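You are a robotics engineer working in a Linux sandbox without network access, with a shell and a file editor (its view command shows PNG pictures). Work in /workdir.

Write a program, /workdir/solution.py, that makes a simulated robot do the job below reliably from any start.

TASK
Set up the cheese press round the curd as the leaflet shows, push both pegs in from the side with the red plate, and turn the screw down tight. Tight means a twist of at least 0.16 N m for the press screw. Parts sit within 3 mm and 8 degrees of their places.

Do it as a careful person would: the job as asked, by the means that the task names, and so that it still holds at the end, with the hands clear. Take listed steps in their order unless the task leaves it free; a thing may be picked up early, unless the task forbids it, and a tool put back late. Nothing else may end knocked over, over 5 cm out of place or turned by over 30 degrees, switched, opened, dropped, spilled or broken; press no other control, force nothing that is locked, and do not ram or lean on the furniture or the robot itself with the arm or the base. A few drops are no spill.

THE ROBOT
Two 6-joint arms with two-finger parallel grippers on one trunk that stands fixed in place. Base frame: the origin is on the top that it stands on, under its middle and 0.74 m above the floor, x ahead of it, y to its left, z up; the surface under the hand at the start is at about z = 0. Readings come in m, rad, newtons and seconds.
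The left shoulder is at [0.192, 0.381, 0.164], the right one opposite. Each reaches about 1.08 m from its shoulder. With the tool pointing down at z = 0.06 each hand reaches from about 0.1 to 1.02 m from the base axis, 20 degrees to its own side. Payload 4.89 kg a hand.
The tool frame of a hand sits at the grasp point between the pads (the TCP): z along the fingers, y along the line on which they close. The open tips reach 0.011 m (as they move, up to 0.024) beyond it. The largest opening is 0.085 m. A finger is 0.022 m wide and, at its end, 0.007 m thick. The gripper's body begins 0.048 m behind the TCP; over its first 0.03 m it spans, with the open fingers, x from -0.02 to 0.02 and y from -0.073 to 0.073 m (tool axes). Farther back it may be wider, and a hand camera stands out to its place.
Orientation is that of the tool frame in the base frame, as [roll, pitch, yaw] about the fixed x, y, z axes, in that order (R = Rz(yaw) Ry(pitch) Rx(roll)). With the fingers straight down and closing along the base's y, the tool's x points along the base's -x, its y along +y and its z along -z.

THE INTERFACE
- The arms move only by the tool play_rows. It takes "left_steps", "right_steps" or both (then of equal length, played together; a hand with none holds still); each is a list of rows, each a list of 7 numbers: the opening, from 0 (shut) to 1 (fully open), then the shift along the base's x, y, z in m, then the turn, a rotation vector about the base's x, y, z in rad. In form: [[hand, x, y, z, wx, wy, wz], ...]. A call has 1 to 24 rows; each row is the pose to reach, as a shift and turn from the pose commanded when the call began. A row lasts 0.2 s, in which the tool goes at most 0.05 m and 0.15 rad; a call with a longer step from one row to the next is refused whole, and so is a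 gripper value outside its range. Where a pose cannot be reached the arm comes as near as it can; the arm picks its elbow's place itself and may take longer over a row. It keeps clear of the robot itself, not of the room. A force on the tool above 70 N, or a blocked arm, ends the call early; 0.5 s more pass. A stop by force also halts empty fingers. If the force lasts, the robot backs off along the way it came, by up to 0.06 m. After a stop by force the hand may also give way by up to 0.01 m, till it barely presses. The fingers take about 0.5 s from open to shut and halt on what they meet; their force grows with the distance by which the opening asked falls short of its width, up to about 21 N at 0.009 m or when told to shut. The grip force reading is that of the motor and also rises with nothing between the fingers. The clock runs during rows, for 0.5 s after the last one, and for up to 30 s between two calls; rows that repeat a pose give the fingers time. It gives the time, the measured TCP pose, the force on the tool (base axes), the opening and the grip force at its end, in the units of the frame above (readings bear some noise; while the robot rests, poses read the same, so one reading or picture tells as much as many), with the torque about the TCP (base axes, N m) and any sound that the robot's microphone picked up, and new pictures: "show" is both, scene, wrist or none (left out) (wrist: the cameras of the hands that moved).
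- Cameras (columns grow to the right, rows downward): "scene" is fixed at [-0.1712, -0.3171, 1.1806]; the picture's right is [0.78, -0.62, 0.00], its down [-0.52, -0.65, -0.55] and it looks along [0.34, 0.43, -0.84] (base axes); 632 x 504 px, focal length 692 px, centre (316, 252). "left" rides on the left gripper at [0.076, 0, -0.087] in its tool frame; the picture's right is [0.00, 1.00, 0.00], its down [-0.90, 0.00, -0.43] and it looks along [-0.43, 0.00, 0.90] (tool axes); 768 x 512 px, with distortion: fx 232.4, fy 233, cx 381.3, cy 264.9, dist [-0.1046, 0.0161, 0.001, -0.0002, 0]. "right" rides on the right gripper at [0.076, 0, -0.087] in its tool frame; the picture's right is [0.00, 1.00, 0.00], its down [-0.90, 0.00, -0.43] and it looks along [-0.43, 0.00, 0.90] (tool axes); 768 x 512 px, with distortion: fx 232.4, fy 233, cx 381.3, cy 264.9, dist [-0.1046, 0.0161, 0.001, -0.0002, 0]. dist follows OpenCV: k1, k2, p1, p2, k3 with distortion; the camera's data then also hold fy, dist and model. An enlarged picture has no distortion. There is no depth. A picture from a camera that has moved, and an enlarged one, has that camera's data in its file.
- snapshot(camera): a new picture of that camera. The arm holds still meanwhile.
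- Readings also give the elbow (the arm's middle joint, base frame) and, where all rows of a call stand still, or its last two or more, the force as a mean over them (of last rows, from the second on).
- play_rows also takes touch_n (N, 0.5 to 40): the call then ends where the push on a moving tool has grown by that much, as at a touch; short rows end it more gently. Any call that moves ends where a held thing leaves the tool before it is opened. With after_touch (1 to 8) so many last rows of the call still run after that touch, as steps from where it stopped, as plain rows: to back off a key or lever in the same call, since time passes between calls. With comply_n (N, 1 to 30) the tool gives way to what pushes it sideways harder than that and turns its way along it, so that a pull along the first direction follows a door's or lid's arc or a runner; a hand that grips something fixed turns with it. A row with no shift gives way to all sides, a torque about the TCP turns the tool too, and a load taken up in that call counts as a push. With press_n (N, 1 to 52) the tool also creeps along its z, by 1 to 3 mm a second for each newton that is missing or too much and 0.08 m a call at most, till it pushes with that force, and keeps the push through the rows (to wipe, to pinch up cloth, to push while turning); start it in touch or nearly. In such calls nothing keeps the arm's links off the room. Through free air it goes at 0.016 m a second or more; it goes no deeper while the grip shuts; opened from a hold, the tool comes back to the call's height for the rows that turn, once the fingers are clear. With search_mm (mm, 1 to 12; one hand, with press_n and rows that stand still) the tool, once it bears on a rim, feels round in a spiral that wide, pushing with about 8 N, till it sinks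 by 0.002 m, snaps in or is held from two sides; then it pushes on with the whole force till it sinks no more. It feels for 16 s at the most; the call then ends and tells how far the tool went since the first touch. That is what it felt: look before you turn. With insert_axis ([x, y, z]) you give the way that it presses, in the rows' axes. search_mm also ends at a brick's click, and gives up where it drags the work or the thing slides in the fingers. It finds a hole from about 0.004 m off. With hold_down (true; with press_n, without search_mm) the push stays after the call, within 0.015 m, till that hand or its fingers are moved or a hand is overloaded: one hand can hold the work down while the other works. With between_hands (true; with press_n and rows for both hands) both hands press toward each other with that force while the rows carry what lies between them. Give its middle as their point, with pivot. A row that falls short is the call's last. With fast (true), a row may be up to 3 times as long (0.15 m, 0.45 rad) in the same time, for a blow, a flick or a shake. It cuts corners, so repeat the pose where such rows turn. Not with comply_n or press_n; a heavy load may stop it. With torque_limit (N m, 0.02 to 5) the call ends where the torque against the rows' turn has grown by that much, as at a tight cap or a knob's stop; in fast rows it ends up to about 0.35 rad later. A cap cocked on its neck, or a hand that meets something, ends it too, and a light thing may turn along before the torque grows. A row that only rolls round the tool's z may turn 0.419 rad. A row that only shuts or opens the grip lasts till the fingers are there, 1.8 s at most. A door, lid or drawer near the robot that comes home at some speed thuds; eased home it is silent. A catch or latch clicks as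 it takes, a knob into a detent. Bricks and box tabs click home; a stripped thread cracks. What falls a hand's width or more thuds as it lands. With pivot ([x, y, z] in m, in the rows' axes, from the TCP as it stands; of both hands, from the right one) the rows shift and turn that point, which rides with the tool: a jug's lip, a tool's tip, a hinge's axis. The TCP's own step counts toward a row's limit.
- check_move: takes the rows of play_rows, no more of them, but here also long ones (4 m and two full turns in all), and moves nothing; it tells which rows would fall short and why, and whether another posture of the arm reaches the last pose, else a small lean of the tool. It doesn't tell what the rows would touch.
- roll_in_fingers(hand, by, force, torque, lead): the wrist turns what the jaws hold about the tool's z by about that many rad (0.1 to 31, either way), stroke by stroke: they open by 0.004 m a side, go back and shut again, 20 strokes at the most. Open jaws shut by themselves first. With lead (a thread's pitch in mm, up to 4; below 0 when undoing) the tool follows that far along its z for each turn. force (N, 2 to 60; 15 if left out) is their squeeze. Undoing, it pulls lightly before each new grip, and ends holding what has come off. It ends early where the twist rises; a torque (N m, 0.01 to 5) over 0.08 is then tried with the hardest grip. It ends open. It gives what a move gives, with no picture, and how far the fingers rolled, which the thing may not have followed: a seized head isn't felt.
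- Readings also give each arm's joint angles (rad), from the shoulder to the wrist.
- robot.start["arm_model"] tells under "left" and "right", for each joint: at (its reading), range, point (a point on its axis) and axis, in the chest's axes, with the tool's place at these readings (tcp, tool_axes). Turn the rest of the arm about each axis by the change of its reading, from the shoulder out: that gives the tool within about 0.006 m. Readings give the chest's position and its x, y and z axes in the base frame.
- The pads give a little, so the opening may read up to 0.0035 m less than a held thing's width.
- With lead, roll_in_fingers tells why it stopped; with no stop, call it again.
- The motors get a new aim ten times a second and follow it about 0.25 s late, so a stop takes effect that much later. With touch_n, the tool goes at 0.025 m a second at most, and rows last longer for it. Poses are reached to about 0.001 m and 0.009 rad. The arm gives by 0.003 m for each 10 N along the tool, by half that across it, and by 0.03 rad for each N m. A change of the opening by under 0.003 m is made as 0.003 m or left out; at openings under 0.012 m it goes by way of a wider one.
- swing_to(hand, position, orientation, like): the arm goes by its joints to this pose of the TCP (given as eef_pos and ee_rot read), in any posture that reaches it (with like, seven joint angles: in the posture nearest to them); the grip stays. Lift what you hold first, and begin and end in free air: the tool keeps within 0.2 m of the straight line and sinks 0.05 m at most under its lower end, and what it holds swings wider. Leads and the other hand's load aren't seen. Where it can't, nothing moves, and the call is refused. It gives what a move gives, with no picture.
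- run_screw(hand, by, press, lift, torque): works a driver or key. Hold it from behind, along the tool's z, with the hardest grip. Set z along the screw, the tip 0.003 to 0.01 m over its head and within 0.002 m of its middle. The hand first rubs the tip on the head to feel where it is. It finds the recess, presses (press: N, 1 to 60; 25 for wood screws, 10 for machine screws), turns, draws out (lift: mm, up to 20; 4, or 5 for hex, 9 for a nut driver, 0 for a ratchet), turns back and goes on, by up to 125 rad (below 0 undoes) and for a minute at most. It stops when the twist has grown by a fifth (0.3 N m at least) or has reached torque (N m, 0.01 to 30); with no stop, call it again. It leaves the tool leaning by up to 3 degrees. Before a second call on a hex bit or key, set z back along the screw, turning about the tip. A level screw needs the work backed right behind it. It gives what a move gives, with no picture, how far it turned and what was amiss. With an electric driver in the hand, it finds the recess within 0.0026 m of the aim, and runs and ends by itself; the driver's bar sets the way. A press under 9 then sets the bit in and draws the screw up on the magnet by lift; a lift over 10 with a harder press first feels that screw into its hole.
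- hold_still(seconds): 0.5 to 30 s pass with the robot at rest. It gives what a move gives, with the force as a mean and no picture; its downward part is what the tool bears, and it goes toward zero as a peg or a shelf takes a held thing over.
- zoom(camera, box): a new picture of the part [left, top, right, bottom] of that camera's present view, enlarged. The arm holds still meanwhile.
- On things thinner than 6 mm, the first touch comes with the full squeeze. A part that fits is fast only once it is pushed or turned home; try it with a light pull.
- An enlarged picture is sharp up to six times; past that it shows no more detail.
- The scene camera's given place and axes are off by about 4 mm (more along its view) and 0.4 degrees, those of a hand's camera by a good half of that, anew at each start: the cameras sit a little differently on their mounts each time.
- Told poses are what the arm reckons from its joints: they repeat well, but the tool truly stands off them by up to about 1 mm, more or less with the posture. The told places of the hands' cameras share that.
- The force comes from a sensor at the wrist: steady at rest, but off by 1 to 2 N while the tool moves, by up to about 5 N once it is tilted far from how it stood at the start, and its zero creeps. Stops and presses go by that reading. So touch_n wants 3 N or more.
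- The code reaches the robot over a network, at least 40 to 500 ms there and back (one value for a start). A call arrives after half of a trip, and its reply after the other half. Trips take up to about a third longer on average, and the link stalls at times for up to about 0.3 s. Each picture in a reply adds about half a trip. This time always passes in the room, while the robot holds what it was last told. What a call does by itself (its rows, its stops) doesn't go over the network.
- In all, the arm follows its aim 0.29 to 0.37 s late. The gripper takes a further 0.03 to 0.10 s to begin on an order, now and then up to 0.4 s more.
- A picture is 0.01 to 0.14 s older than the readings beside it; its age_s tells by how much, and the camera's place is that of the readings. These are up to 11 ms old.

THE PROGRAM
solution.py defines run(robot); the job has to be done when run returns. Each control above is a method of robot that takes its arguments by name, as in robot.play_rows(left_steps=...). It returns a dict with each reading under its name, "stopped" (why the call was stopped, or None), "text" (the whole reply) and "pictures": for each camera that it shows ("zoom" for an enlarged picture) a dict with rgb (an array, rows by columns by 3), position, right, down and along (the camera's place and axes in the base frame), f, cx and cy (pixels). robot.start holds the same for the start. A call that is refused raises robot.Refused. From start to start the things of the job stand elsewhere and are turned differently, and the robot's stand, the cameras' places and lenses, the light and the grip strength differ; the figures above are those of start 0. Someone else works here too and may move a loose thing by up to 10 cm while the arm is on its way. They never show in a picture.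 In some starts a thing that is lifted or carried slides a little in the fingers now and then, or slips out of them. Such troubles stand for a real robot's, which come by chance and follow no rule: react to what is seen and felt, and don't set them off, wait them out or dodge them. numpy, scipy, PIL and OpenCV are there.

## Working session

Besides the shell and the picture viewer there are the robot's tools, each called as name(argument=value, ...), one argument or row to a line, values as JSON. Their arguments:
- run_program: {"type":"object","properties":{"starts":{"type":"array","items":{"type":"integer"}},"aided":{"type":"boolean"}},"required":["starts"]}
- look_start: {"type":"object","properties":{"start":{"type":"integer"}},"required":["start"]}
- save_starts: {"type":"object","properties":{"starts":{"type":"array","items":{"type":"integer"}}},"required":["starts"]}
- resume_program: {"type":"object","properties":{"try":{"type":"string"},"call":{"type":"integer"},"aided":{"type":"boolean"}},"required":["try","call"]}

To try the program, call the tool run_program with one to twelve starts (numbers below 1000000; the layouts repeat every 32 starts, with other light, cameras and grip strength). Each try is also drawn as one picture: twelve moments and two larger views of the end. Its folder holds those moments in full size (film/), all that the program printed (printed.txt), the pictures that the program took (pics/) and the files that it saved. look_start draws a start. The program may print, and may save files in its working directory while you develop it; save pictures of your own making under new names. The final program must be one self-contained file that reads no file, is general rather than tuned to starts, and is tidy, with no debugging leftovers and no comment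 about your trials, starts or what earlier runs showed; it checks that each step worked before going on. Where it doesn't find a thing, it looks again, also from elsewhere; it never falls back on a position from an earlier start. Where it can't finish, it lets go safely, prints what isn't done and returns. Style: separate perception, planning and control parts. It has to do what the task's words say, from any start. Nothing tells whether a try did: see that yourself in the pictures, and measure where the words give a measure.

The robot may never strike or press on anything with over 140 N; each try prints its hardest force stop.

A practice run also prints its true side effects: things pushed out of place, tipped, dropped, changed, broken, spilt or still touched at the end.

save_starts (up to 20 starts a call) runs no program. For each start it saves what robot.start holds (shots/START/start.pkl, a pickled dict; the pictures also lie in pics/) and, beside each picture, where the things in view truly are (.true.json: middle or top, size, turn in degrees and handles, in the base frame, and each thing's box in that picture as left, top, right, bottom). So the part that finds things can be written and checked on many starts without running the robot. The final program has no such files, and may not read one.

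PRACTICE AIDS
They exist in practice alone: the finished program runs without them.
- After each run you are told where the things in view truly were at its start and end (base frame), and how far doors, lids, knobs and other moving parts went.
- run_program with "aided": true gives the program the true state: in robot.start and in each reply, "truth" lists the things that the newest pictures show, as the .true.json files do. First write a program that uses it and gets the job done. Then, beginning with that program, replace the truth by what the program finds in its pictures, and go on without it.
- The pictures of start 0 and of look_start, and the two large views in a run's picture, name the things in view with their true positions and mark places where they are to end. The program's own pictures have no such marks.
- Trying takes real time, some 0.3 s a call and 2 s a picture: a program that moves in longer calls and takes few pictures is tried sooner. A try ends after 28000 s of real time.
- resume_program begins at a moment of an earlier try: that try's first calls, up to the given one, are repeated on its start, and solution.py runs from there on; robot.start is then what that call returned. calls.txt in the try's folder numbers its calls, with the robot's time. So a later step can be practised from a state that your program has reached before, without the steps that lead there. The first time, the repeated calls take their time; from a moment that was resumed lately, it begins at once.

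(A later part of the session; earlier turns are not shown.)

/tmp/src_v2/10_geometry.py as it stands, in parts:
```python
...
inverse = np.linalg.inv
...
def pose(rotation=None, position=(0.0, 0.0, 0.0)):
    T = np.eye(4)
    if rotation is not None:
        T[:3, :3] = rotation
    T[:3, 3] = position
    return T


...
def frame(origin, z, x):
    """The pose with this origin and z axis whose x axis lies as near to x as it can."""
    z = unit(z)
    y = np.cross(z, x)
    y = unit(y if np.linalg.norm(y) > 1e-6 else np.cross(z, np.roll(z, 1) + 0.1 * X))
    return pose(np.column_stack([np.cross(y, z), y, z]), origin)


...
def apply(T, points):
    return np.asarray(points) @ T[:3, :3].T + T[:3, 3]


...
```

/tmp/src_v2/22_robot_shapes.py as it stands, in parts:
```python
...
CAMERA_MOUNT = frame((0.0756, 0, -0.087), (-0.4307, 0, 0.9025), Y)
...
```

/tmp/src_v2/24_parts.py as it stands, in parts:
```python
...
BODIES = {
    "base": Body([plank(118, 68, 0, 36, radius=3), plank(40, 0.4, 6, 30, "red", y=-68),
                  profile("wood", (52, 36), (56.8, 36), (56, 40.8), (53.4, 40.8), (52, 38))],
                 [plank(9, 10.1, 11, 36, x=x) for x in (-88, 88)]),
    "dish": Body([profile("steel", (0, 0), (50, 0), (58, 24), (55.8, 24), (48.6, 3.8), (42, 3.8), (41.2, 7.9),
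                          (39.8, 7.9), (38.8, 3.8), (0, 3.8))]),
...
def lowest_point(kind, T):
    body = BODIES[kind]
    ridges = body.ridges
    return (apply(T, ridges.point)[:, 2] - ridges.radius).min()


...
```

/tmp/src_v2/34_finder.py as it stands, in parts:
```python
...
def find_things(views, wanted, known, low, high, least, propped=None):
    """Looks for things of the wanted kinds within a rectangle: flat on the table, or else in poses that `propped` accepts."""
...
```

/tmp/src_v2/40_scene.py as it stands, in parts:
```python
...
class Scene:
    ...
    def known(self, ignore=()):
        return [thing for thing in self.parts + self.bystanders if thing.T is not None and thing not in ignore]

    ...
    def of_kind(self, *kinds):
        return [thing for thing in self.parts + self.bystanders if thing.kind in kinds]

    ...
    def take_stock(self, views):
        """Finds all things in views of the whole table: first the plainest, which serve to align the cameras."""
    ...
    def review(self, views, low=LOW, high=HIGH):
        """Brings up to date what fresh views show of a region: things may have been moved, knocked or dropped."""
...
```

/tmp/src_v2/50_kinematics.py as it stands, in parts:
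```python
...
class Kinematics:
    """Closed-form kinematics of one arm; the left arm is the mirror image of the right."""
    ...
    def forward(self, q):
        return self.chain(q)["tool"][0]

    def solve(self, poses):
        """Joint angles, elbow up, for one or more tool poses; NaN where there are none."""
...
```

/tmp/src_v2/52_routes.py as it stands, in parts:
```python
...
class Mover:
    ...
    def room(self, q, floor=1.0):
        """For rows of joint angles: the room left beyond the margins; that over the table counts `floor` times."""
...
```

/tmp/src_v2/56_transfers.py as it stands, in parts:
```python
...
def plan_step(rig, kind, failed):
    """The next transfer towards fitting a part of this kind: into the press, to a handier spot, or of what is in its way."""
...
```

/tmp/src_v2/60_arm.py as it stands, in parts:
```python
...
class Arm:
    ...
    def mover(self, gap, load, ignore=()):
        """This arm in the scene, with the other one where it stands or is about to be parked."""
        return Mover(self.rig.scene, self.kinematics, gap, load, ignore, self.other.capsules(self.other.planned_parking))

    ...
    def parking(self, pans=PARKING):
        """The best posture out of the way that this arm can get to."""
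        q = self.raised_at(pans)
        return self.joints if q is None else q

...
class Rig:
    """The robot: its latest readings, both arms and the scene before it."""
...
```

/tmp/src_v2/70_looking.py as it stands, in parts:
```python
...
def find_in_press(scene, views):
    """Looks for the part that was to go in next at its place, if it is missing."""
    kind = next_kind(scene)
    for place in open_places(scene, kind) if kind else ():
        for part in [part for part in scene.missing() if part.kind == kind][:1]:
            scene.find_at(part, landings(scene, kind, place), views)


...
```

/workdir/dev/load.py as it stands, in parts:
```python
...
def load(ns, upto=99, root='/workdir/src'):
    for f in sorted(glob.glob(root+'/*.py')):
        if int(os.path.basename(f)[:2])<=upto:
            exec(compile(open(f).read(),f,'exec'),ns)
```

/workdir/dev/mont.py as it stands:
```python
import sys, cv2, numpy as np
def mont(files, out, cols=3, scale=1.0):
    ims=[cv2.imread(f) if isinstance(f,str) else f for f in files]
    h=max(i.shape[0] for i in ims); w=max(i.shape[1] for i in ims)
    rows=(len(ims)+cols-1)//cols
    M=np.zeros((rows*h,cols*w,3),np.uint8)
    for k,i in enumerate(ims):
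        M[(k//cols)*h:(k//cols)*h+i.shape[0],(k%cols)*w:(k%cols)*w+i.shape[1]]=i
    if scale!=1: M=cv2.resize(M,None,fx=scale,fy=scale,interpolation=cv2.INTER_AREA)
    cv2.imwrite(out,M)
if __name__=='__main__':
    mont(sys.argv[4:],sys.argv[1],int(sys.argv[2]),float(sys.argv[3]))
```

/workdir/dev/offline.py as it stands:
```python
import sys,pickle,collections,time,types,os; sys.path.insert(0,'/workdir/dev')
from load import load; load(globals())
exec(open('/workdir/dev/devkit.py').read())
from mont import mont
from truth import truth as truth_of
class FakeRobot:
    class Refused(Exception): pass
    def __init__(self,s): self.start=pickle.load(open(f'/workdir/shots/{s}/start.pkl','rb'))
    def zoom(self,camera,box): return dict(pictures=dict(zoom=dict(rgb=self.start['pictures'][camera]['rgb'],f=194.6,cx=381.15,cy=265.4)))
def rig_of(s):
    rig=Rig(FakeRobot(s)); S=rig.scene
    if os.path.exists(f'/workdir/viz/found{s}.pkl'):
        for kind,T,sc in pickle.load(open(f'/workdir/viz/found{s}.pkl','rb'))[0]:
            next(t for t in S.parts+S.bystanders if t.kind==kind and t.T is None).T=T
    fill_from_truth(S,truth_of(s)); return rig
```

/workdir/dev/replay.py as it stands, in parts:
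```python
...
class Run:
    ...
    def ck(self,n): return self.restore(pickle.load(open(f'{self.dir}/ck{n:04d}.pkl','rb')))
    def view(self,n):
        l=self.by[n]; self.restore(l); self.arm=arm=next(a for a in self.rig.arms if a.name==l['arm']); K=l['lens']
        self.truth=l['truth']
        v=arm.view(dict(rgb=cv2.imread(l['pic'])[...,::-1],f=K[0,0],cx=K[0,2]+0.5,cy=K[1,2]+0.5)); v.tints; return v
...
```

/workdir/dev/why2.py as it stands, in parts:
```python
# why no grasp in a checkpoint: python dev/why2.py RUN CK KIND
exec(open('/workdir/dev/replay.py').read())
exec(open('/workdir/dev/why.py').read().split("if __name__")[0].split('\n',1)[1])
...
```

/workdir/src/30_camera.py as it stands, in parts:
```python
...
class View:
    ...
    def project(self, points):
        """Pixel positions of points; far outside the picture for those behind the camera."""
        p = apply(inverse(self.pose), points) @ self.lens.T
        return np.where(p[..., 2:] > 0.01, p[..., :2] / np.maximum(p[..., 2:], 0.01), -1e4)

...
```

```bash
cd /workdir && cat > dev/plain.py <<'EOF'
# views of a plain run's pictures, with the state of a spied run of the same start: plain_view(R, dir, n, 'right')
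exec(open('/workdir/dev/replay.py').read())
def plain_view(R, d, n, name, gap=0.0):
    rig=R.rig; arm=next(a for a in rig.arms if a.name==name)
    J=json.load(open(f'/workdir/runs/{d}/pics/{n}_zoom.json'))
    C=pose(np.array([J['right'],J['down'],J['along']]).T,J['position']); C=frame(C[:3,3],C[:3,2],C[:3,0])
    T=C@inverse(CAMERA_MOUNT); q=arm.kinematics.solve(T)
    put(arm,T,q,gap)
    v=arm.view(dict(rgb=cv2.imread(f'/workdir/runs/{d}/pics/{n}_zoom.png')[...,::-1],f=J['f'],cx=J['cx'],cy=J['cy'])); v.tints; return v
def put(arm,T,q,gap=0.0):
    st=arm.rig.state; name=arm.name
    j=np.array(st[f'{name}_joint angles'],float); j[Kinematics.JOINTS]=np.ravel(q)
    st.update({f'{name}_joint angles':j,f'{name}_eef_pos':T[:3,3],f'{name}_ee_rot':Rotation.from_matrix(T[:3,:3]).as_euler('xyz'),f'{name}_finger_gap':gap}); arm.aim=T
def parked(arm):
    q=arm.parking(); put(arm,arm.kinematics.forward(q),q)
def show(S):
    for t in S.parts+S.bystanders: print(f'  {t.kind:9s}',None if t.T is None else (np.round(t.middle,3),np.round(t.T[:3,2],2)),t.fitted)
EOF
cat > /tmp/t205.py <<'EOF'
exec(open('/workdir/dev/plain.py').read())
R=Run('056_start205'); rig=R.ck(185); S=rig.scene; L,Rt=rig.arms
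print([a.camera.calibrated for a in rig.arms])
show(S)
parked(L)
f,=S.of_kind('follower'); f.T=None
views=[plain_view(R,'055_start205',n,'right') for n in (235,238,240,243)]
spot=np.array([0.18,0.15,0.1])
find_in_press(S,views); print(f.T)
S.review(views, np.maximum(spot - [0.3, 0.3, 1], S.LOW), np.minimum(spot + [0.3, 0.3, 1], S.HIGH))
show(S)
print(Rt.joints, Rt.parking(), Rt.mover(0,None).room(Rt.joints))
P=plan_step(rig,'follower',[]); print(P and (P.arm.name,P.cost))
EOF
python /tmp/t205.py
```

```text
[True, True]
  base      (array([0.355, 0.115, 0.021]), array([0., 0., 1.])) False
  dish      (array([0.355, 0.115, 0.048]), array([-0.,  0.,  1.])) True
  drainer   (array([0.355, 0.116, 0.048]), array([-0., -0.,  1.])) True
  curd      (array([0.355, 0.116, 0.062]), array([0., 0., 1.])) True
  hoop      (array([0.355, 0.115, 0.07 ]), array([0., 0., 1.])) True
  follower  (array([0.18 , 0.15 , 0.016]), array([-0.,  0.,  1.])) False
  block     (array([ 0.191, -0.159,  0.013]), array([0., 0., 1.])) False
  post      (array([ 0.276, -0.112,  0.096]), array([0., 0., 1.])) False
  post      (array([ 0.185, -0.068,  0.096]), array([0., 0., 1.])) False
  beam      (array([0.251, 0.068, 0.017]), array([ 0., -0.,  1.])) False
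  peg       (array([ 0.644, -0.21 ,  0.007]), array([-0.88, -0.46,  0.11])) False
  peg       (array([0.165, 0.033, 0.006]), array([ 0.57, -0.81,  0.11])) False
  screw     (array([0.467, 0.127, 0.016]), array([0.89, 0.38, 0.25])) False
  leaflet   (array([0.619, 0.154, 0.134]), array([0.01, 0.  , 1.  ])) False
  leaflet   None False
  holder    (array([ 0.445, -0.141,  0.017]), array([-0., -0.,  1.])) False
  rest      (array([ 0.26 , -0.24 ,  0.008]), array([ 0., -0.,  1.])) False
  saucer    (array([0.41 , 0.435, 0.004]), array([-0.,  0.,  1.])) False
None
  base      (array([0.354, 0.113, 0.022]), array([0., 0., 1.])) False
  dish      (array([0.354, 0.113, 0.049]), array([-0.,  0.,  1.])) True
  drainer   (array([0.355, 0.114, 0.049]), array([-0., -0.,  1.])) True
  curd      (array([0.355, 0.114, 0.063]), array([0., 0., 1.])) True
  hoop      (array([0.355, 0.113, 0.071]), array([ 0., -0.,  1.])) True
  follower  (array([0.179, 0.148, 0.017]), array([-0.,  0.,  1.])) False
  block     (array([ 0.191, -0.159,  0.013]), array([0., 0., 1.])) False
  post      (array([ 0.274, -0.115,  0.096]), array([-0.,  0.,  1.])) False
  post      (array([ 0.183, -0.07 ,  0.096]), array([0., 0., 1.])) False
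  beam      (array([0.25 , 0.067, 0.016]), array([0., 0., 1.])) False
  peg       (array([ 0.644, -0.21 ,  0.007]), array([-0.88, -0.46,  0.11])) False
  peg       (array([0.163, 0.032, 0.006]), array([ 0.57, -0.81,  0.11])) False
  screw     (array([0.466, 0.126, 0.016]), array([0.89, 0.37, 0.25])) False
  leaflet   (array([0.619, 0.154, 0.134]), array([0.01, 0.  , 1.  ])) False
  leaflet   None False
  holder    (array([ 0.444, -0.144,  0.016]), array([0., 0., 1.])) False
  rest      (array([ 0.26 , -0.24 ,  0.008]), array([ 0., -0.,  1.])) False
  saucer    (array([0.41 , 0.435, 0.004]), array([-0.,  0.,  1.])) False
[ 0.84875372 -0.60805519  2.24794505  2.14028202  1.30765751  2.70123028] [-1.         -0.14646922  1.7185841   1.57211487  1.57079633  0.        ] [0.05921657]
('left', np.float64(0.976991635598118))
```

```bash
cd /workdir && cat >> dev/plain.py <<'EOF'
def own_rig(R):
    st=pickle.load(open(R.cks[0],'rb'))['state']; r=FakeRobot(0); r.start={**r.start,**st}; R.rig=Rig(r); return R
EOF
sed -i "s/R=Run('056_start205')/R=own_rig(Run('056_start205'))/; s/^show(S)$//" /tmp/t205.py; cat >> /tmp/t205.py <<'EOF'
print([a.kinematics.base for a in rig.arms])
show(S)
EOF
python /tmp/t205.py; head -90 runs/056_start205/log.txt | grep "==\|calib\|TROUBLE" | cut -c1-200; sed -n 1,120p runs/055_start205/calls.txt | awk '{printf "%s:%s%s ", $1,$2,($4=="zoom"?"z":"")}'
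```

```text
[True, True]
None
[ 0.84947706 -0.60800682  2.2479724   2.14052857  1.30800459  2.70188749] [-1.         -0.14618325  1.71815312  1.57196987  1.57079633  0.        ] [0.05923042]
('left', np.float64(0.9763635846203922))
[array([0.0601, 0.42  , 0.1642]), array([ 0.0601, -0.42  ,  0.1642])]
  base      (array([0.354, 0.113, 0.022]), array([0., 0., 1.])) False
  dish      (array([0.354, 0.113, 0.049]), array([-0.,  0.,  1.])) True
  drainer   (array([0.355, 0.114, 0.049]), array([-0., -0.,  1.])) True
  curd      (array([0.355, 0.114, 0.063]), array([0., 0., 1.])) True
  hoop      (array([0.355, 0.113, 0.071]), array([ 0., -0.,  1.])) True
  follower  (array([0.179, 0.148, 0.017]), array([-0.,  0.,  1.])) False
  block     (array([ 0.191, -0.159,  0.013]), array([0., 0., 1.])) False
  post      (array([ 0.274, -0.115,  0.096]), array([-0.,  0.,  1.])) False
  post      (array([ 0.183, -0.07 ,  0.096]), array([0., 0., 1.])) False
  beam      (array([0.25 , 0.067, 0.016]), array([0., 0., 1.])) False
  peg       (array([ 0.644, -0.21 ,  0.007]), array([-0.88, -0.46,  0.11])) False
  peg       (array([0.163, 0.032, 0.006]), array([ 0.57, -0.81,  0.11])) False
  screw     (array([0.466, 0.126, 0.016]), array([0.89, 0.37, 0.25])) False
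  leaflet   (array([0.619, 0.154, 0.134]), array([0.01, 0.  , 1.  ])) False
  leaflet   None False
  holder    (array([ 0.444, -0.144,  0.016]), array([0., 0., 1.])) False
  rest      (array([ 0.26 , -0.24 ,  0.008]), array([ 0., -0.,  1.])) False
  saucer    (array([0.41 , 0.435, 0.004]), array([-0.,  0.,  1.])) False
[61 152s c62]   calibrate right True 5 [ 1.  -0.8 -2.3] [-0.5 -3.2  3.9]
[76 194s c65]   calibrate left True 5 [ 2.5 -2.5  4. ] [ 5.   2.3 -0. ]
[76 194s c81] == dish dish left cost 1.42 g0.00 w5/23 tilt 20 side 0 at [0.079 0.264 0.011] park -1.0
[99 247s c96] == drainer drainer left cost 4.24 g0.86 w76/85 tilt 15 side 0 at [0.222 0.316 0.009] park -1.0
[125 305s c108] == curd curd left cost 2.17 g0.00 w56/74 tilt 0 side 0 at [0.582 0.462 0.018] park -1.0
[152 364s c123] == hoop hoop left cost 0.86 g0.00 w67/85 tilt 0 side 0 at [0.386 0.32  0.027] park -1.0
[185 425s c143] == follower follower left cost 0.98 g0.00 w22/40 tilt 0 side 0 at [0.18  0.15  0.016] park -1.0
1:0.1z 2:0.5z 3:4.7 4:4.9z 5:6.9 6:7.1z 7:11.6 8:11.9z 9:13.9 10:14.1z 11:27.9 12:32.2 13:32.3z 14:34.8 15:34.9z 16:37.2 17:37.3z 18:39.8 19:39.9z 20:43.0 21:43.1z 22:45.6 23:45.8z 24:48.2 25:48.4z 26:51.4 27:56.8 28:59.4 29:59.6z 30:61.6 31:61.8z 32:68.0 33:70.2 34:70.4z 35:72.6 36:72.8z 37:75.0 38:75.2z 39:77.6 40:77.8z 41:80.9 42:81.1z 43:83.5 44:83.7z 45:86.1 46:86.3z 47:119.2 48:120.7 49:126.6 50:127.9 51:128.1z 52:131.9 53:132.1z 54:137.5 55:142.6 56:144.8 57:145.0z 58:151.0 59:152.9 60:153.1z 61:153.4z 62:160.3 63:163.2 64:164.6 65:170.3 66:173.3 67:173.5z 68:177.4 69:177.6z 70:183.2 71:188.2 72:191.7 73:191.9z 74:196.8 75:196.9z 76:197.2z 77:212.2 78:215.2 79:215.3z 80:217.2 81:217.4z 82:217.9z 83:221.9 84:222.1z 85:222.5z 86:225.3 87:225.5z 88:227.0 89:229.9 90:231.6 91:233.4 92:235.1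 93:235.3z 94:241.5 95:243.2 96:246.3 97:246.4z 98:246.8z 99:252.5 100:252.7z 101:253.0z 102:258.4 103:260.5 104:262.2 105:264.2 106:266.1 107:266.3z 108:278.5 109:282.9 110:283.0z 111:284.9 112:285.1z 113:286.6 114:289.5 115:291.3 116:293.2 117:294.9 118:295.0z 119:299.0 120:300.3 
```

```bash
cd /workdir && cat > /tmp/t205b.py <<'EOF'
exec(open('/workdir/dev/plain.py').read())
R=own_rig(Run('056_start205')); rig=R.rig; S=rig.scene
pics=sorted(glob.glob('/workdir/runs/055_start205/pics/*_zoom.png'),key=lambda p:int(os.path.basename(p).split('_')[0]))
views=[]
for l,p in zip(R.looks,pics):
    if l['n']>46: break
    a=json.load(open(l['pic'][:-4]+'.json')); b=json.load(open(p[:-4]+'.json'))
    print(l['n'],l['arm'],os.path.basename(p),np.round(np.array(a['position'])-b['position'],3),a['f'],b['f'])
    l['pic']=p
    views.append(R.view(l['n']))
S.take_stock(views); show(S); print(S.left_edge)
im=cv2.applyColorMap(np.clip(S.heights*900,0,255).astype(np.uint8),cv2.COLORMAP_JET)
h2=pickle.load(open(R.dir+'/ck0185.pkl','rb'))['heights']
im2=cv2.applyColorMap(np.clip(h2*900,0,255).astype(np.uint8),cv2.COLORMAP_JET)
cv2.imwrite('/tmp/m.png',cv2.resize(np.vstack([im[::-1,::-1],im2[::-1,::-1]]),None,fx=3,fy=3,interpolation=cv2.INTER_NEAREST))
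pickle.dump(S.heights,open('/tmp/h205.pkl','wb'))
EOF
python /tmp/t205b.py
```

```text
1 left 001_zoom.png [0. 0. 0.] 259.5 259.5
2 right 002_zoom.png [0. 0. 0.] 259.5 259.5
4 left 004_zoom.png [0. 0. 0.] 259.5 259.5
6 left 007_zoom.png [-0.001 -0.    -0.001] 259.5 259.5
8 right 009_zoom.png [-0.  0. -0.] 259.5 259.5
10 right 012_zoom.png [ 0. -0.  0.] 259.5 259.5
13 right 016_zoom.png [0.    0.    0.001] 259.5 259.5
15 right 019_zoom.png [-0.001 -0.001 -0.001] 259.5 259.5
17 right 021_zoom.png [-0.001 -0.    -0.   ] 259.5 259.5
19 right 023_zoom.png [0.    0.001 0.001] 259.5 259.5
21 right 026_zoom.png [ 0.001 -0.001  0.   ] 259.5 259.5
23 right 029_zoom.png [ 0. -0. -0.] 259.5 259.5
25 right 031_zoom.png [-0. -0. -0.] 259.5 259.5
29 left 037_zoom.png [-0.  0.  0.] 259.5 259.5
31 left 039_zoom.png [ 0.001 -0.001  0.001] 259.5 259.5
34 left 044_zoom.png [-0.002 -0.001 -0.   ] 259.5 259.5
36 left 046_zoom.png [0.001 0.001 0.   ] 259.5 259.5
38 left 049_zoom.png [-0. -0.  0.] 259.5 259.5
40 left 051_zoom.png [-0.     0.001  0.001] 259.5 259.5
42 left 054_zoom.png [0.001 0.001 0.   ] 259.5 259.5
44 left 056_zoom.png [-0.     0.     0.001] 259.5 259.5
46 left 059_zoom.png [ 0.  0. -0.] 259.5 259.5
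  base      (array([0.356, 0.115, 0.024]), array([-0., -0.,  1.])) False
  dish      (array([0.08 , 0.266, 0.013]), array([ 0.01, -0.02,  1.  ])) False
  drainer   None False
  curd      (array([0.584, 0.462, 0.018]), array([-0., -0.,  1.])) False
  hoop      (array([0.387, 0.32 , 0.029]), array([-0.,  0.,  1.])) False
  follower  (array([0.181, 0.151, 0.019]), array([ 0., -0.,  1.])) False
  block     (array([ 0.191, -0.159,  0.013]), array([-0.,  0.,  1.])) False
  post      (array([ 0.185, -0.068,  0.097]), array([-0., -0.,  1.])) False
  post      (array([ 0.277, -0.112,  0.096]), array([-0., -0.,  1.])) False
  beam      (array([0.252, 0.069, 0.02 ]), array([ 0.01, -0.  ,  1.  ])) False
  peg       (array([0.165, 0.034, 0.007]), array([ 0.57, -0.81,  0.11])) False
  peg       (array([ 0.645, -0.208,  0.014]), array([-0.88, -0.46,  0.11])) False
  screw     (array([0.469, 0.127, 0.016]), array([0.89, 0.38, 0.24])) False
  leaflet   None False
  leaflet   None False
  holder    (array([ 0.447, -0.141,  0.018]), array([ 0.  , -0.01,  1.  ])) False
  rest      (array([ 0.262, -0.241,  0.006]), array([ 0., -0.,  1.])) False
  saucer    (array([0.411, 0.436, 0.009]), array([0.03, 0.05, 1.  ])) False
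0.675
```

View /tmp/m.png

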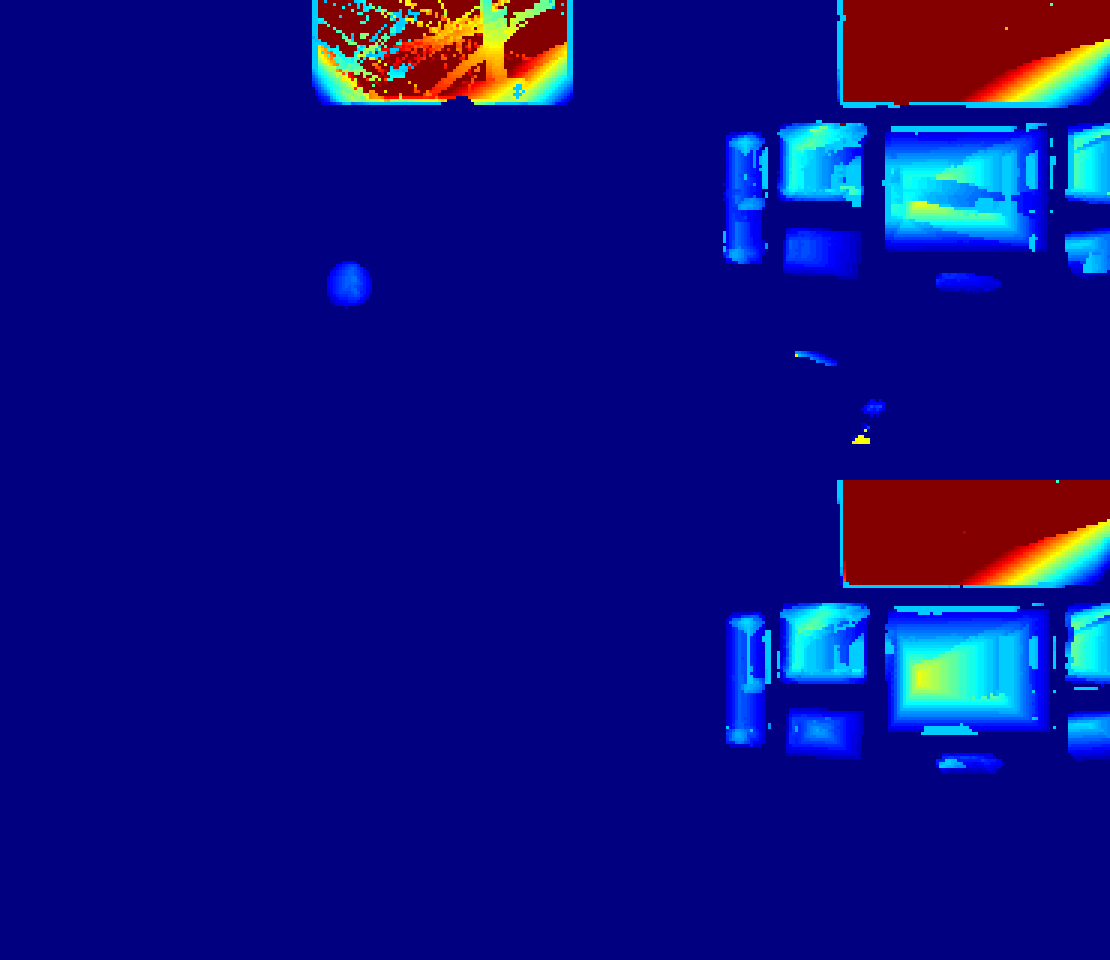

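```bash
cd /workdir && sed -n 120,200p runs/055_start205/calls.txt | awk '{printf "%s:%s%s ", $1,$2,($4=="zoom"?"z":"")}'; echo; for n in 153 160 164 167 173 178 179 181 182 188 194 196 197 204 207 210 219 222 224 231; do echo -n "$n "; python -c "
import json;J=json.load(open('runs/055_start205/pics/${n}_zoom.json'));print(J['position'],J['right'],J['f'])"; done; python dev/mont.py /tmp/m.png 3 0.7 runs/055_start205/film/0[5-9]*.png runs/055_start205/film/10*.png; cat src/52_routes.py
```

```text
120:300.3 121:300.5z 122:300.8z 123:303.0 124:303.2z 125:303.4z 126:305.6 127:307.6 128:309.2 129:311.3 130:313.2 131:313.4z 132:318.0 133:323.9 134:325.1 135:325.3z 136:327.2 137:327.3z 138:328.8 139:331.7 140:333.3 141:335.2 142:336.9 143:337.1z 144:343.9 145:348.4 146:350.3 147:350.5z 148:350.8z 149:352.9 150:353.1z 151:353.4z 152:355.5 153:357.6 154:359.3 155:361.4 156:363.2 157:363.4z 158:370.0 159:371.5 160:377.5 161:381.4 162:381.6z 163:383.4 164:383.6z 165:384.0z 166:386.5 167:389.4 168:391.1 169:392.9 170:394.6 171:394.8z 172:396.8 173:399.2 174:399.4z 175:399.7z 176:402.9 177:403.1z 178:403.4z 179:406.6 180:411.7 181:413.2 182:414.9 183:416.9 184:418.8 185:419.0z 186:422.0 187:424.1 188:424.3z 189:426.2 190:426.4z 191:427.9 192:430.8 193:432.4 194:434.3 195:436.0 196:436.2z 197:437.9 198:439.4 199:443.9 200:444.1z 
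153 [0.3795, 0.0185, 0.1371] [-0.9659, -0.259, -0.0002] 250.9
160 [0.3852, 0.0012, 0.2003] [-0.9659, -0.2589, 0.0051] 826.4
164 [0.6541, 0.4419, 0.1975] [-0.2634, -0.9647, -0.0018] 971.9
167 [0.654, 0.4423, 0.1564] [-0.2634, -0.9647, -0.002] 775.8
173 [0.654, 0.4432, 0.1808] [-0.2607, -0.9654, 0.0039] 683.0
178 [0.3923, 0.0476, 0.2063] [-0.8713, -0.4908, 0.0014] 705.0
179 [0.3923, 0.0476, 0.2063] [-0.8713, -0.4908, 0.0014] 279.6
181 [0.3928, 0.0484, 0.1845] [-0.8713, -0.4908, 0.0061] 724.7
182 [0.3928, 0.0484, 0.1845] [-0.8713, -0.4908, 0.006] 250.2
188 [0.394, 0.0465, 0.241] [-0.8712, -0.491, 0.0037] 1058.5
194 [0.3477, 0.2537, 0.2049] [-0.8658, 0.5004, 0.0006] 784.3
196 [0.3486, 0.2533, 0.1643] [-0.8659, 0.5002, 0.0007] 615.8
197 [0.3486, 0.2533, 0.1644] [-0.8659, 0.5002, 0.0007] 259.5
204 [0.3477, 0.2534, 0.1889] [-0.8659, 0.5002, -0.0001] 582.6
207 [0.3009, 0.0616, 0.2349] [-0.7048, 0.7094, -0.0036] 705.9
210 [0.3021, 0.0596, 0.2145] [-0.705, 0.7092, -0.0004] 743.2
219 [0.3003, 0.0607, 0.2498] [-0.705, 0.7092, -0.0009] 838.2
222 [0.1409, 0.0849, 0.1994] [-0.8631, 0.505, -0.0027] 943.0
224 [0.1415, 0.0851, 0.1595] [-0.863, 0.5051, -0.0031] 763.8
231 [0.1414, 0.0838, 0.1844] [-0.8675, 0.4974, -0.0027] 929.1
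# ======================================================================================
# Planning: clearance and routes
# ======================================================================================

Load = namedtuple("Load", "thing T")

# With less room than this, a pose or route is a last resort.
SCANT = 0.003


def within_berth(free, berth):
    """The room beside a part of the robot; all the berth counts as scant room, for the arm may well be let in there."""
    over, band = free - LEAST_BERTH + SCANT, berth - LEAST_BERTH + SCANT
    return over - np.clip(over, 0, band) * (1 - SCANT / band)


@lru_cache(None)
def load_spheres(kind):
    points = BODIES[kind].skin(7 * MM)[0]
    points = points[np.linspace(0, len(points) - 1, min(len(points), 140)).astype(int)]
    return np.column_stack([points, np.zeros(len(points)), np.full(len(points), 0.5 * MM)])


class Mover:
    """One arm with a given opening and load, checked against the scene."""

    LINK_SPHERES = (4, 12, 4, 12, 5, 4, 4)
    LINK_MARGINS = np.repeat([0.004, 0.01, 0.012, 0.012, 0.012, 0.012, 0.012], LINK_SPHERES)

    def __init__(self, scene, kinematics, gap, load=None, ignore=(), others=()):
        self.scene, self.kinematics, self.others = scene, kinematics, list(others)
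        self.ignore = set(ignore) | ({load.thing} if load else set())
        self.hand = hand_spheres(round(gap / MM))
        self.robot_spheres = sum(self.LINK_SPHERES) + len(self.hand)
        if load:
            carried = load_spheres(load.thing.kind)
            self.hand = np.vstack([self.hand, np.column_stack([apply(load.T, carried[:, :3]), carried[:, 3:]])])

    def spheres(self, q):
        """Centres (pose, sphere, 3), radii and margins of the spheres that stand for arm, hand and load."""
        centres, radii = [], []
        for (start, end, radius), n in zip(arm_capsules(self.kinematics, q), self.LINK_SPHERES):
            centres.append(start[:, None] + np.linspace(0, 1, n)[:, None] * (end - start)[:, None])
            radii += [radius] * n
        tool = self.kinematics.chain(q)["tool"]
        centres.append(np.einsum("nij,sj->nsi", tool[:, :3, :3], self.hand[:, :3]) + tool[:, None, :3, 3])
        return (np.concatenate(centres, 1), np.append(radii, self.hand[:, 3]),
                np.append(self.LINK_MARGINS, self.hand[:, 4]))

    def room(self, q, floor=1.0):
        """For rows of joint angles: the room left beyond the margins; that over the table counts `floor` times."""
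        q = np.atleast_2d(q)
        room = np.full(len(q), -1.0)
        usable = ~np.isnan(q).any(1)
        if not usable.any():
            return room
        centres, radii, margins = self.spheres(q[usable])
        needed = radii + margins
        free = self.scene.distance(centres, needed + 0.03, self.ignore) - needed
        free = np.minimum(free, floor * (centres[..., 2] - needed))
        links = np.cumsum(self.LINK_SPHERES)
        robot = np.arange(len(radii)) < self.robot_spheres

        def beside(spheres, gaps, berth):
            free[:, spheres] = np.minimum(free[:, spheres], within_berth(
                gaps - needed[spheres], np.where(robot[spheres], berth, LEAST_BERTH)))

        for capsule in self.scene.stand + self.others:
            spheres = slice(0 if capsule in self.others else links[2], None)
            beside(spheres, capsule.depth(centres[:, spheres]), capsule.berth)
        upper_arm, lower_arm = slice(0, links[1]), np.r_[links[2] + 3:links[3]:2, links[3]:links[4]]
        from_wrist, hand = slice(links[4], None), links[6] + np.flatnonzero(self.hand[:, :2].any(1))
        for outer, inner in ((from_wrist, upper_arm), (hand, lower_arm)):
            apart = np.linalg.norm(centres[:, outer, None] - centres[:, None, inner], axis=-1)
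            beside(outer, (apart - radii[inner]).min(2), OWN_BERTH)
        room[usable] = free.min(1)
        return room

    def room_on(self, lines, leeway=0.0):
        """The least room on each line of tool poses; negative also where a joint would have to jump."""
        q = self.kinematics.solve(lines.reshape(-1, 4, 4)).reshape(*lines.shape[:2], 6)
        room = np.where(np.abs(np.diff(q, axis=1, prepend=q[:, :1])).max((1, 2)) < 0.5, 1.0, -1.0)
        for steps in (q[:, :1], q[:, 1:]):
            live = room >= 0
            if live.any() and steps.shape[1]:
                found = self.room(steps[live].reshape(-1, 6), 8).reshape(live.sum(), -1)
                room[live] = np.minimum(room[live], found.min(1) + leeway)
        return room

    def route(self, start, goal, spare=(0.02, 0.009, SCANT, 0.0), thorough=True):
        """Legs (arrays of joint angles) that lead from one posture to another, low and with room to spare."""
        k = self.kinematics
        end_room = self.room([start, goal])

        def clear(legs, wanted):
            q = np.vstack(legs)
            if np.isnan(q).any():
                return False
            tool = k.chain(q)["tool"][:, :3, 3]
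            limit = np.full(len(q), wanted)
            for end, room in zip((0, -1), end_room):
                away = np.linalg.norm(tool - tool[end], axis=1) + 0.1 * np.abs(q - q[end]).max(1)
                limit = np.minimum(limit, min(room, 0.004) - MM + 0.2 * np.maximum(away - 0.03, 0))
            return all((self.room(q[s]) >= limit[s]).all() for s in (slice(3, None, 6), slice(None)))

        def raised(c, high, far=None):
            c = c.copy()
            c[2] = max(c[2], high)
            c[1] = min(c[1] if far is None else far, np.sqrt(max(0.79 ** 2 - c[2] ** 2, 0)))
            return c

        def candidates(a, b):
            heights = min(a[2], b[2]) + np.array([0.04, 0.08, 0.12, 0.16, 0.2, 0.25, 0.3, 0.36])
            for high in heights:
                yield [a, raised(a, high), raised(b, high), b]
            for high, far in itertools.product(heights[1::2], (0.35, 0.5, 0.22)):
                yield [a, raised(a, high), raised(a, high, far), raised(b, high, far), raised(b, high), b]
            rng = np.random.default_rng(0)
            for _ in range(40 * thorough):
                via = raised(a + rng.uniform(-0.2, 1.2, 6) * (b - a), rng.uniform(0.25, 0.5), rng.uniform(0.2, 0.6))
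                yield [a, raised(a, a[2] + rng.uniform(0, 0.25)), via, raised(b, b[2] + rng.uniform(0, 0.25)), b]

        ends = k.to_polar(start), k.to_polar(goal)
        exits = [self.clear_above(end) for end in ends]
        for wanted in spare:
            for corners in itertools.chain([ends], candidates(*exits)):
                corners = [ends[0], *corners, ends[1]]
                legs = [k.sweep(c, d) for c, d in zip(corners, corners[1:]) if np.abs(c - d).max() > 1e-4]
                if not legs or clear(legs, wanted):
                    return legs
        return None

    def clear_above(self, polar):
        """A polar posture itself if the hand can rise from it, or else the nearest one beside it from which it can."""
        steps = [np.zeros(6)] + [size * np.array([pan, far, 0, 0, 0, 0]) for size in (0.04, 0.08, 0.14)
                                 for pan, far in ((0, 1), (0, -1), (2, 0), (-2, 0), (1.5, 1), (-1.5, 1), (1.5, -1), (-1.5, -1))]
        least = min(self.room(self.kinematics.from_polar(polar[None]))[0], 0.004) - MM
        for step in steps:
            rise = np.array([0, 0, np.clip(0.35 - polar[2], 0, 0.16), 0, 0, 0])
            way = np.vstack([np.linspace(polar, polar + step, 6), np.linspace(polar + step, polar + step + rise, 7)])
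            if self.room(self.kinematics.from_polar(way)).min() >= least:
                return polar + step
        return polar
```

View /tmp/m.png

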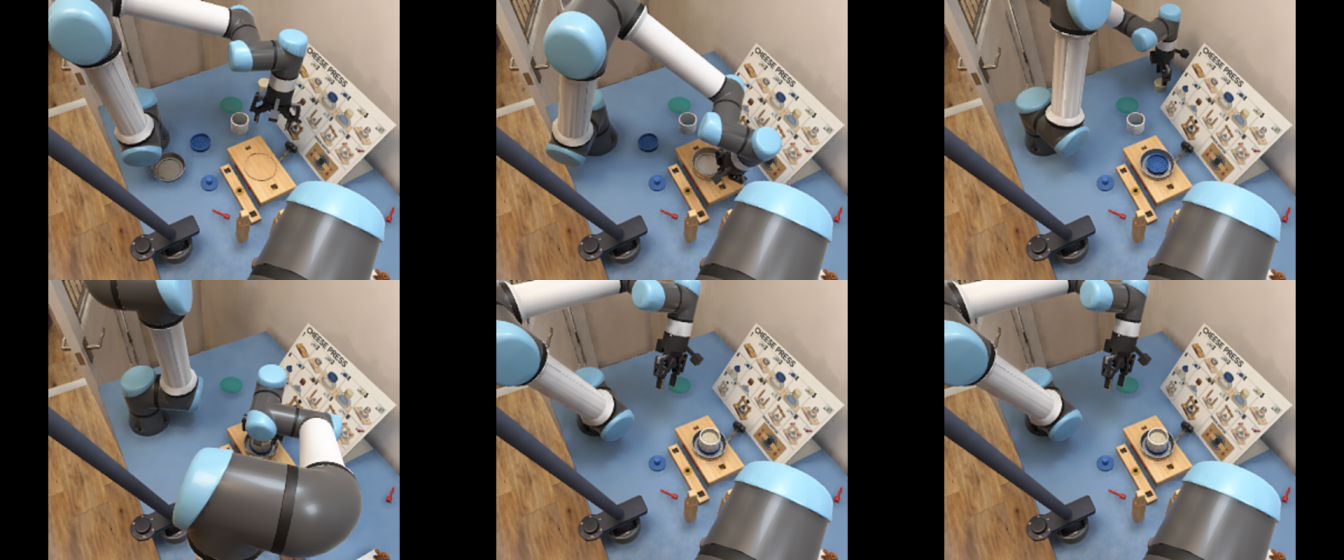

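```bash
cd /workdir && cat > /tmp/t205.py <<'EOF'
exec(open('/workdir/dev/plain.py').read())
R=own_rig(Run('056_start205')); rig=R.ck(185); S=rig.scene; L,Rt=rig.arms
parked(L)
f,=S.of_kind('follower'); f.T=None
views=[plain_view(R,'055_start205',n,'right') for n in (235,238,240,243)]
parked(Rt)
views2=[plain_view(R,'055_start205',n,'left') for n in (247,249,253,257)]
lo,hi=np.array([-0.1,-0.15]),np.array([0.48,0.45])
_settle=settle
def settle(kind,T,*a,**k):
    s=_settle(kind,T,*a,**k)
    if s.score>0.4: print('   ',k,round(s.score,2),round(s.support,2),np.round(apply(s.T,BODIES[kind].middle),3),np.round(s.T[:3,2],2),'low',mm(lowest_point(kind,s.T)))
    return s
for vs in (views,views2):
  for propped in (None,S.bears):
    print('propped',bool(propped))
    r=find_things(vs,['follower'],S.known(),lo,hi,0.5,propped); print('=>',[(round(s.score,2),np.round(apply(s.T,BODIES['follower'].middle),3)) for s in r])
EOF
python /tmp/t205.py; sed -n 1,133p src/24_parts.py | grep -n "def rests_of" ; sed -n '/^def rests_of/,$p' src/24_parts.py; python dev/mont.py /tmp/m.png 4 0.45 $(ls runs/055_start201/pics/*.png | tail -8)
```

```text
propped False
    {'give': 1} 0.66 0.9 [0.179 0.148 0.017] [-0.  0.  1.] low 0.3
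    {'give': 12} 0.66 0.9 [0.178 0.148 0.017] [-0.01  0.    1.  ] low 0.2
=> [(np.float64(0.66), array([0.179, 0.148, 0.017]))]
propped True
    {'give': 30} 0.66 0.9 [0.179 0.148 0.017] [-0.  0.  1.] low 0.3
    {'give': 30} 0.66 0.9 [0.179 0.148 0.017] [-0.01  0.    1.  ] low 0.3
    {'give': 30} 0.66 0.9 [0.178 0.148 0.017] [-0.02  0.    1.  ] low 0.0
    {'give': 30} 0.66 0.9 [0.178 0.148 0.017] [-0.02  0.    1.  ] low -0.0
    {'give': 30} 0.61 0.82 [0.179 0.148 0.018] [ 0.08 -0.    1.  ] low -1.2
    {'give': 30} 0.66 0.91 [ 0.179  0.148 -0.006] [ 0.07  0.04 -1.  ] low -23.3
    {'give': 30} 0.66 0.91 [ 0.18   0.148 -0.006] [ 0.07  0.03 -1.  ] low -23.4
    {'give': 30} 0.53 0.74 [0.177 0.148 0.017] [-0.16 -0.02  0.99] low -3.5
    {'give': 30} 0.67 0.93 [ 0.179  0.149 -0.006] [ 0.02  0.06 -1.  ] low -23.3
    {'give': 30} 0.51 0.68 [0.182 0.146 0.017] [ 0.25 -0.14  0.96] low -7.1
    {'give': 30} 0.44 0.61 [ 0.18   0.145 -0.   ] [ 0.16 -0.3  -0.94] low -19.0
    {'give': 30} 0.52 0.73 [ 0.181  0.149 -0.003] [ 0.29  0.08 -0.96] low -21.9
    {'give': 30} 0.7 0.95 [ 0.178  0.147 -0.006] [-0.02 -0.04 -1.  ] low -22.7
    {'give': 30} 0.66 0.9 [0.178 0.148 0.017] [-0.01  0.    1.  ] low 0.2
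    {'give': 12} 0.7 0.96 [ 0.179  0.148 -0.006] [ 0.   -0.01 -1.  ] low -22.6
=> [(np.float64(0.7), array([ 0.178,  0.147, -0.006]))]
propped False
    {'give': 1} 0.67 0.88 [0.179 0.147 0.016] [-0. -0.  1.] low -0.5
    {'give': 12} 0.66 0.88 [0.179 0.147 0.016] [-0. -0.  1.] low -0.6
=> [(np.float64(0.67), array([0.179, 0.147, 0.016]))]
propped True
    {'give': 30} 0.67 0.88 [0.179 0.147 0.016] [-0. -0.  1.] low -0.7
    {'give': 30} 0.66 0.88 [0.179 0.147 0.016] [-0. -0.  1.] low -0.7
    {'give': 30} 0.67 0.88 [0.179 0.147 0.016] [-0.  0.  1.] low -0.6
    {'give': 30} 0.67 0.89 [0.179 0.147 0.016] [-0. -0.  1.] low -0.6
    {'give': 30} 0.66 0.88 [0.179 0.147 0.016] [-0. -0.  1.] low -0.7
    {'give': 30} 0.58 0.79 [ 0.181  0.148 -0.004] [ 0.19  0.02 -0.98] low -21.6
    {'give': 30} 0.58 0.79 [ 0.181  0.148 -0.004] [ 0.19  0.03 -0.98] low -21.5
    {'give': 30} 0.58 0.8 [ 0.181  0.147 -0.004] [ 0.18  0.   -0.98] low -21.6
    {'give': 30} 0.51 0.68 [0.178 0.147 0.019] [0.03 0.02 1.  ] low 1.8
    {'give': 12} 0.66 0.88 [0.179 0.147 0.016] [-0. -0.  1.] low -0.6
=> [(np.float64(0.67), array([0.179, 0.147, 0.016]))]
91:def rests_of(kind):
def rests_of(kind):
    """The poses in which a thing rests on the bare table."""
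    return [set_down(kind, R) for R in [np.eye(4)] + TOPPLED.get(kind, [])]


@lru_cache(None)
def perches_of(kind):
    """Poses, roughly, in which a thing that has fallen may lie on other things or lean against them."""
    if kind not in KIT[1:]:
        return []
    turns = [np.eye(4)] + TOPPLED.get(kind, [])
    slopes = [tipped(slope, Y if kind == "beam" else X) @ R for slope in (-50, -32, -15, 15, 32, 50) for R in turns[:3]]
    return ([set_down(kind, R, floor) for floor in (0.018, 0.038, 0.06, 0.085) for R in turns]
            + [set_down(kind, R, floor) for floor in (0.0, 0.036) for R in slopes])


def levelled(kind, T):
    """The pose nearest to T, about the same middle, in which a thing would rest on a level surface."""
    up = T[2, :3]
    if kind in FOLDS:
        ups = np.vstack([np.eye(3), -np.eye(3)])
    else:
        heights = {sign * rest[2, 2] for rest in rests_of(kind) for sign in ((1, -1) if kind in REVERSIBLE else (1,))}
        ups = np.array([np.append(np.sqrt(1 - min(z * z, 1)) * unit(up[:2] + 1e-9), z) for z in heights])
    return T @ turn_about(BODIES[kind].middle, swing(ups[np.argmax(ups @ up)], up))


def leans(kind, T):
    """Whether a thing stands otherwise than it would on a level surface."""
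    return not close_to(T, levelled(kind, T), np.inf, 0.05)


def symmetries(kind):
    """The turns that leave a thing the same."""
    count = FOLDS.get(kind, 24)
    turns = [turn(Z, 2 * np.pi * k / count) for k in range(count)]
    if kind in REVERSIBLE:
        turns += [T @ turn_about(BODIES[kind].middle, np.pi * X) for T in turns]
    return np.array(turns)


def corners_of(body, T):
    return apply(T, list(itertools.product(*zip(body.low, body.high))))
```

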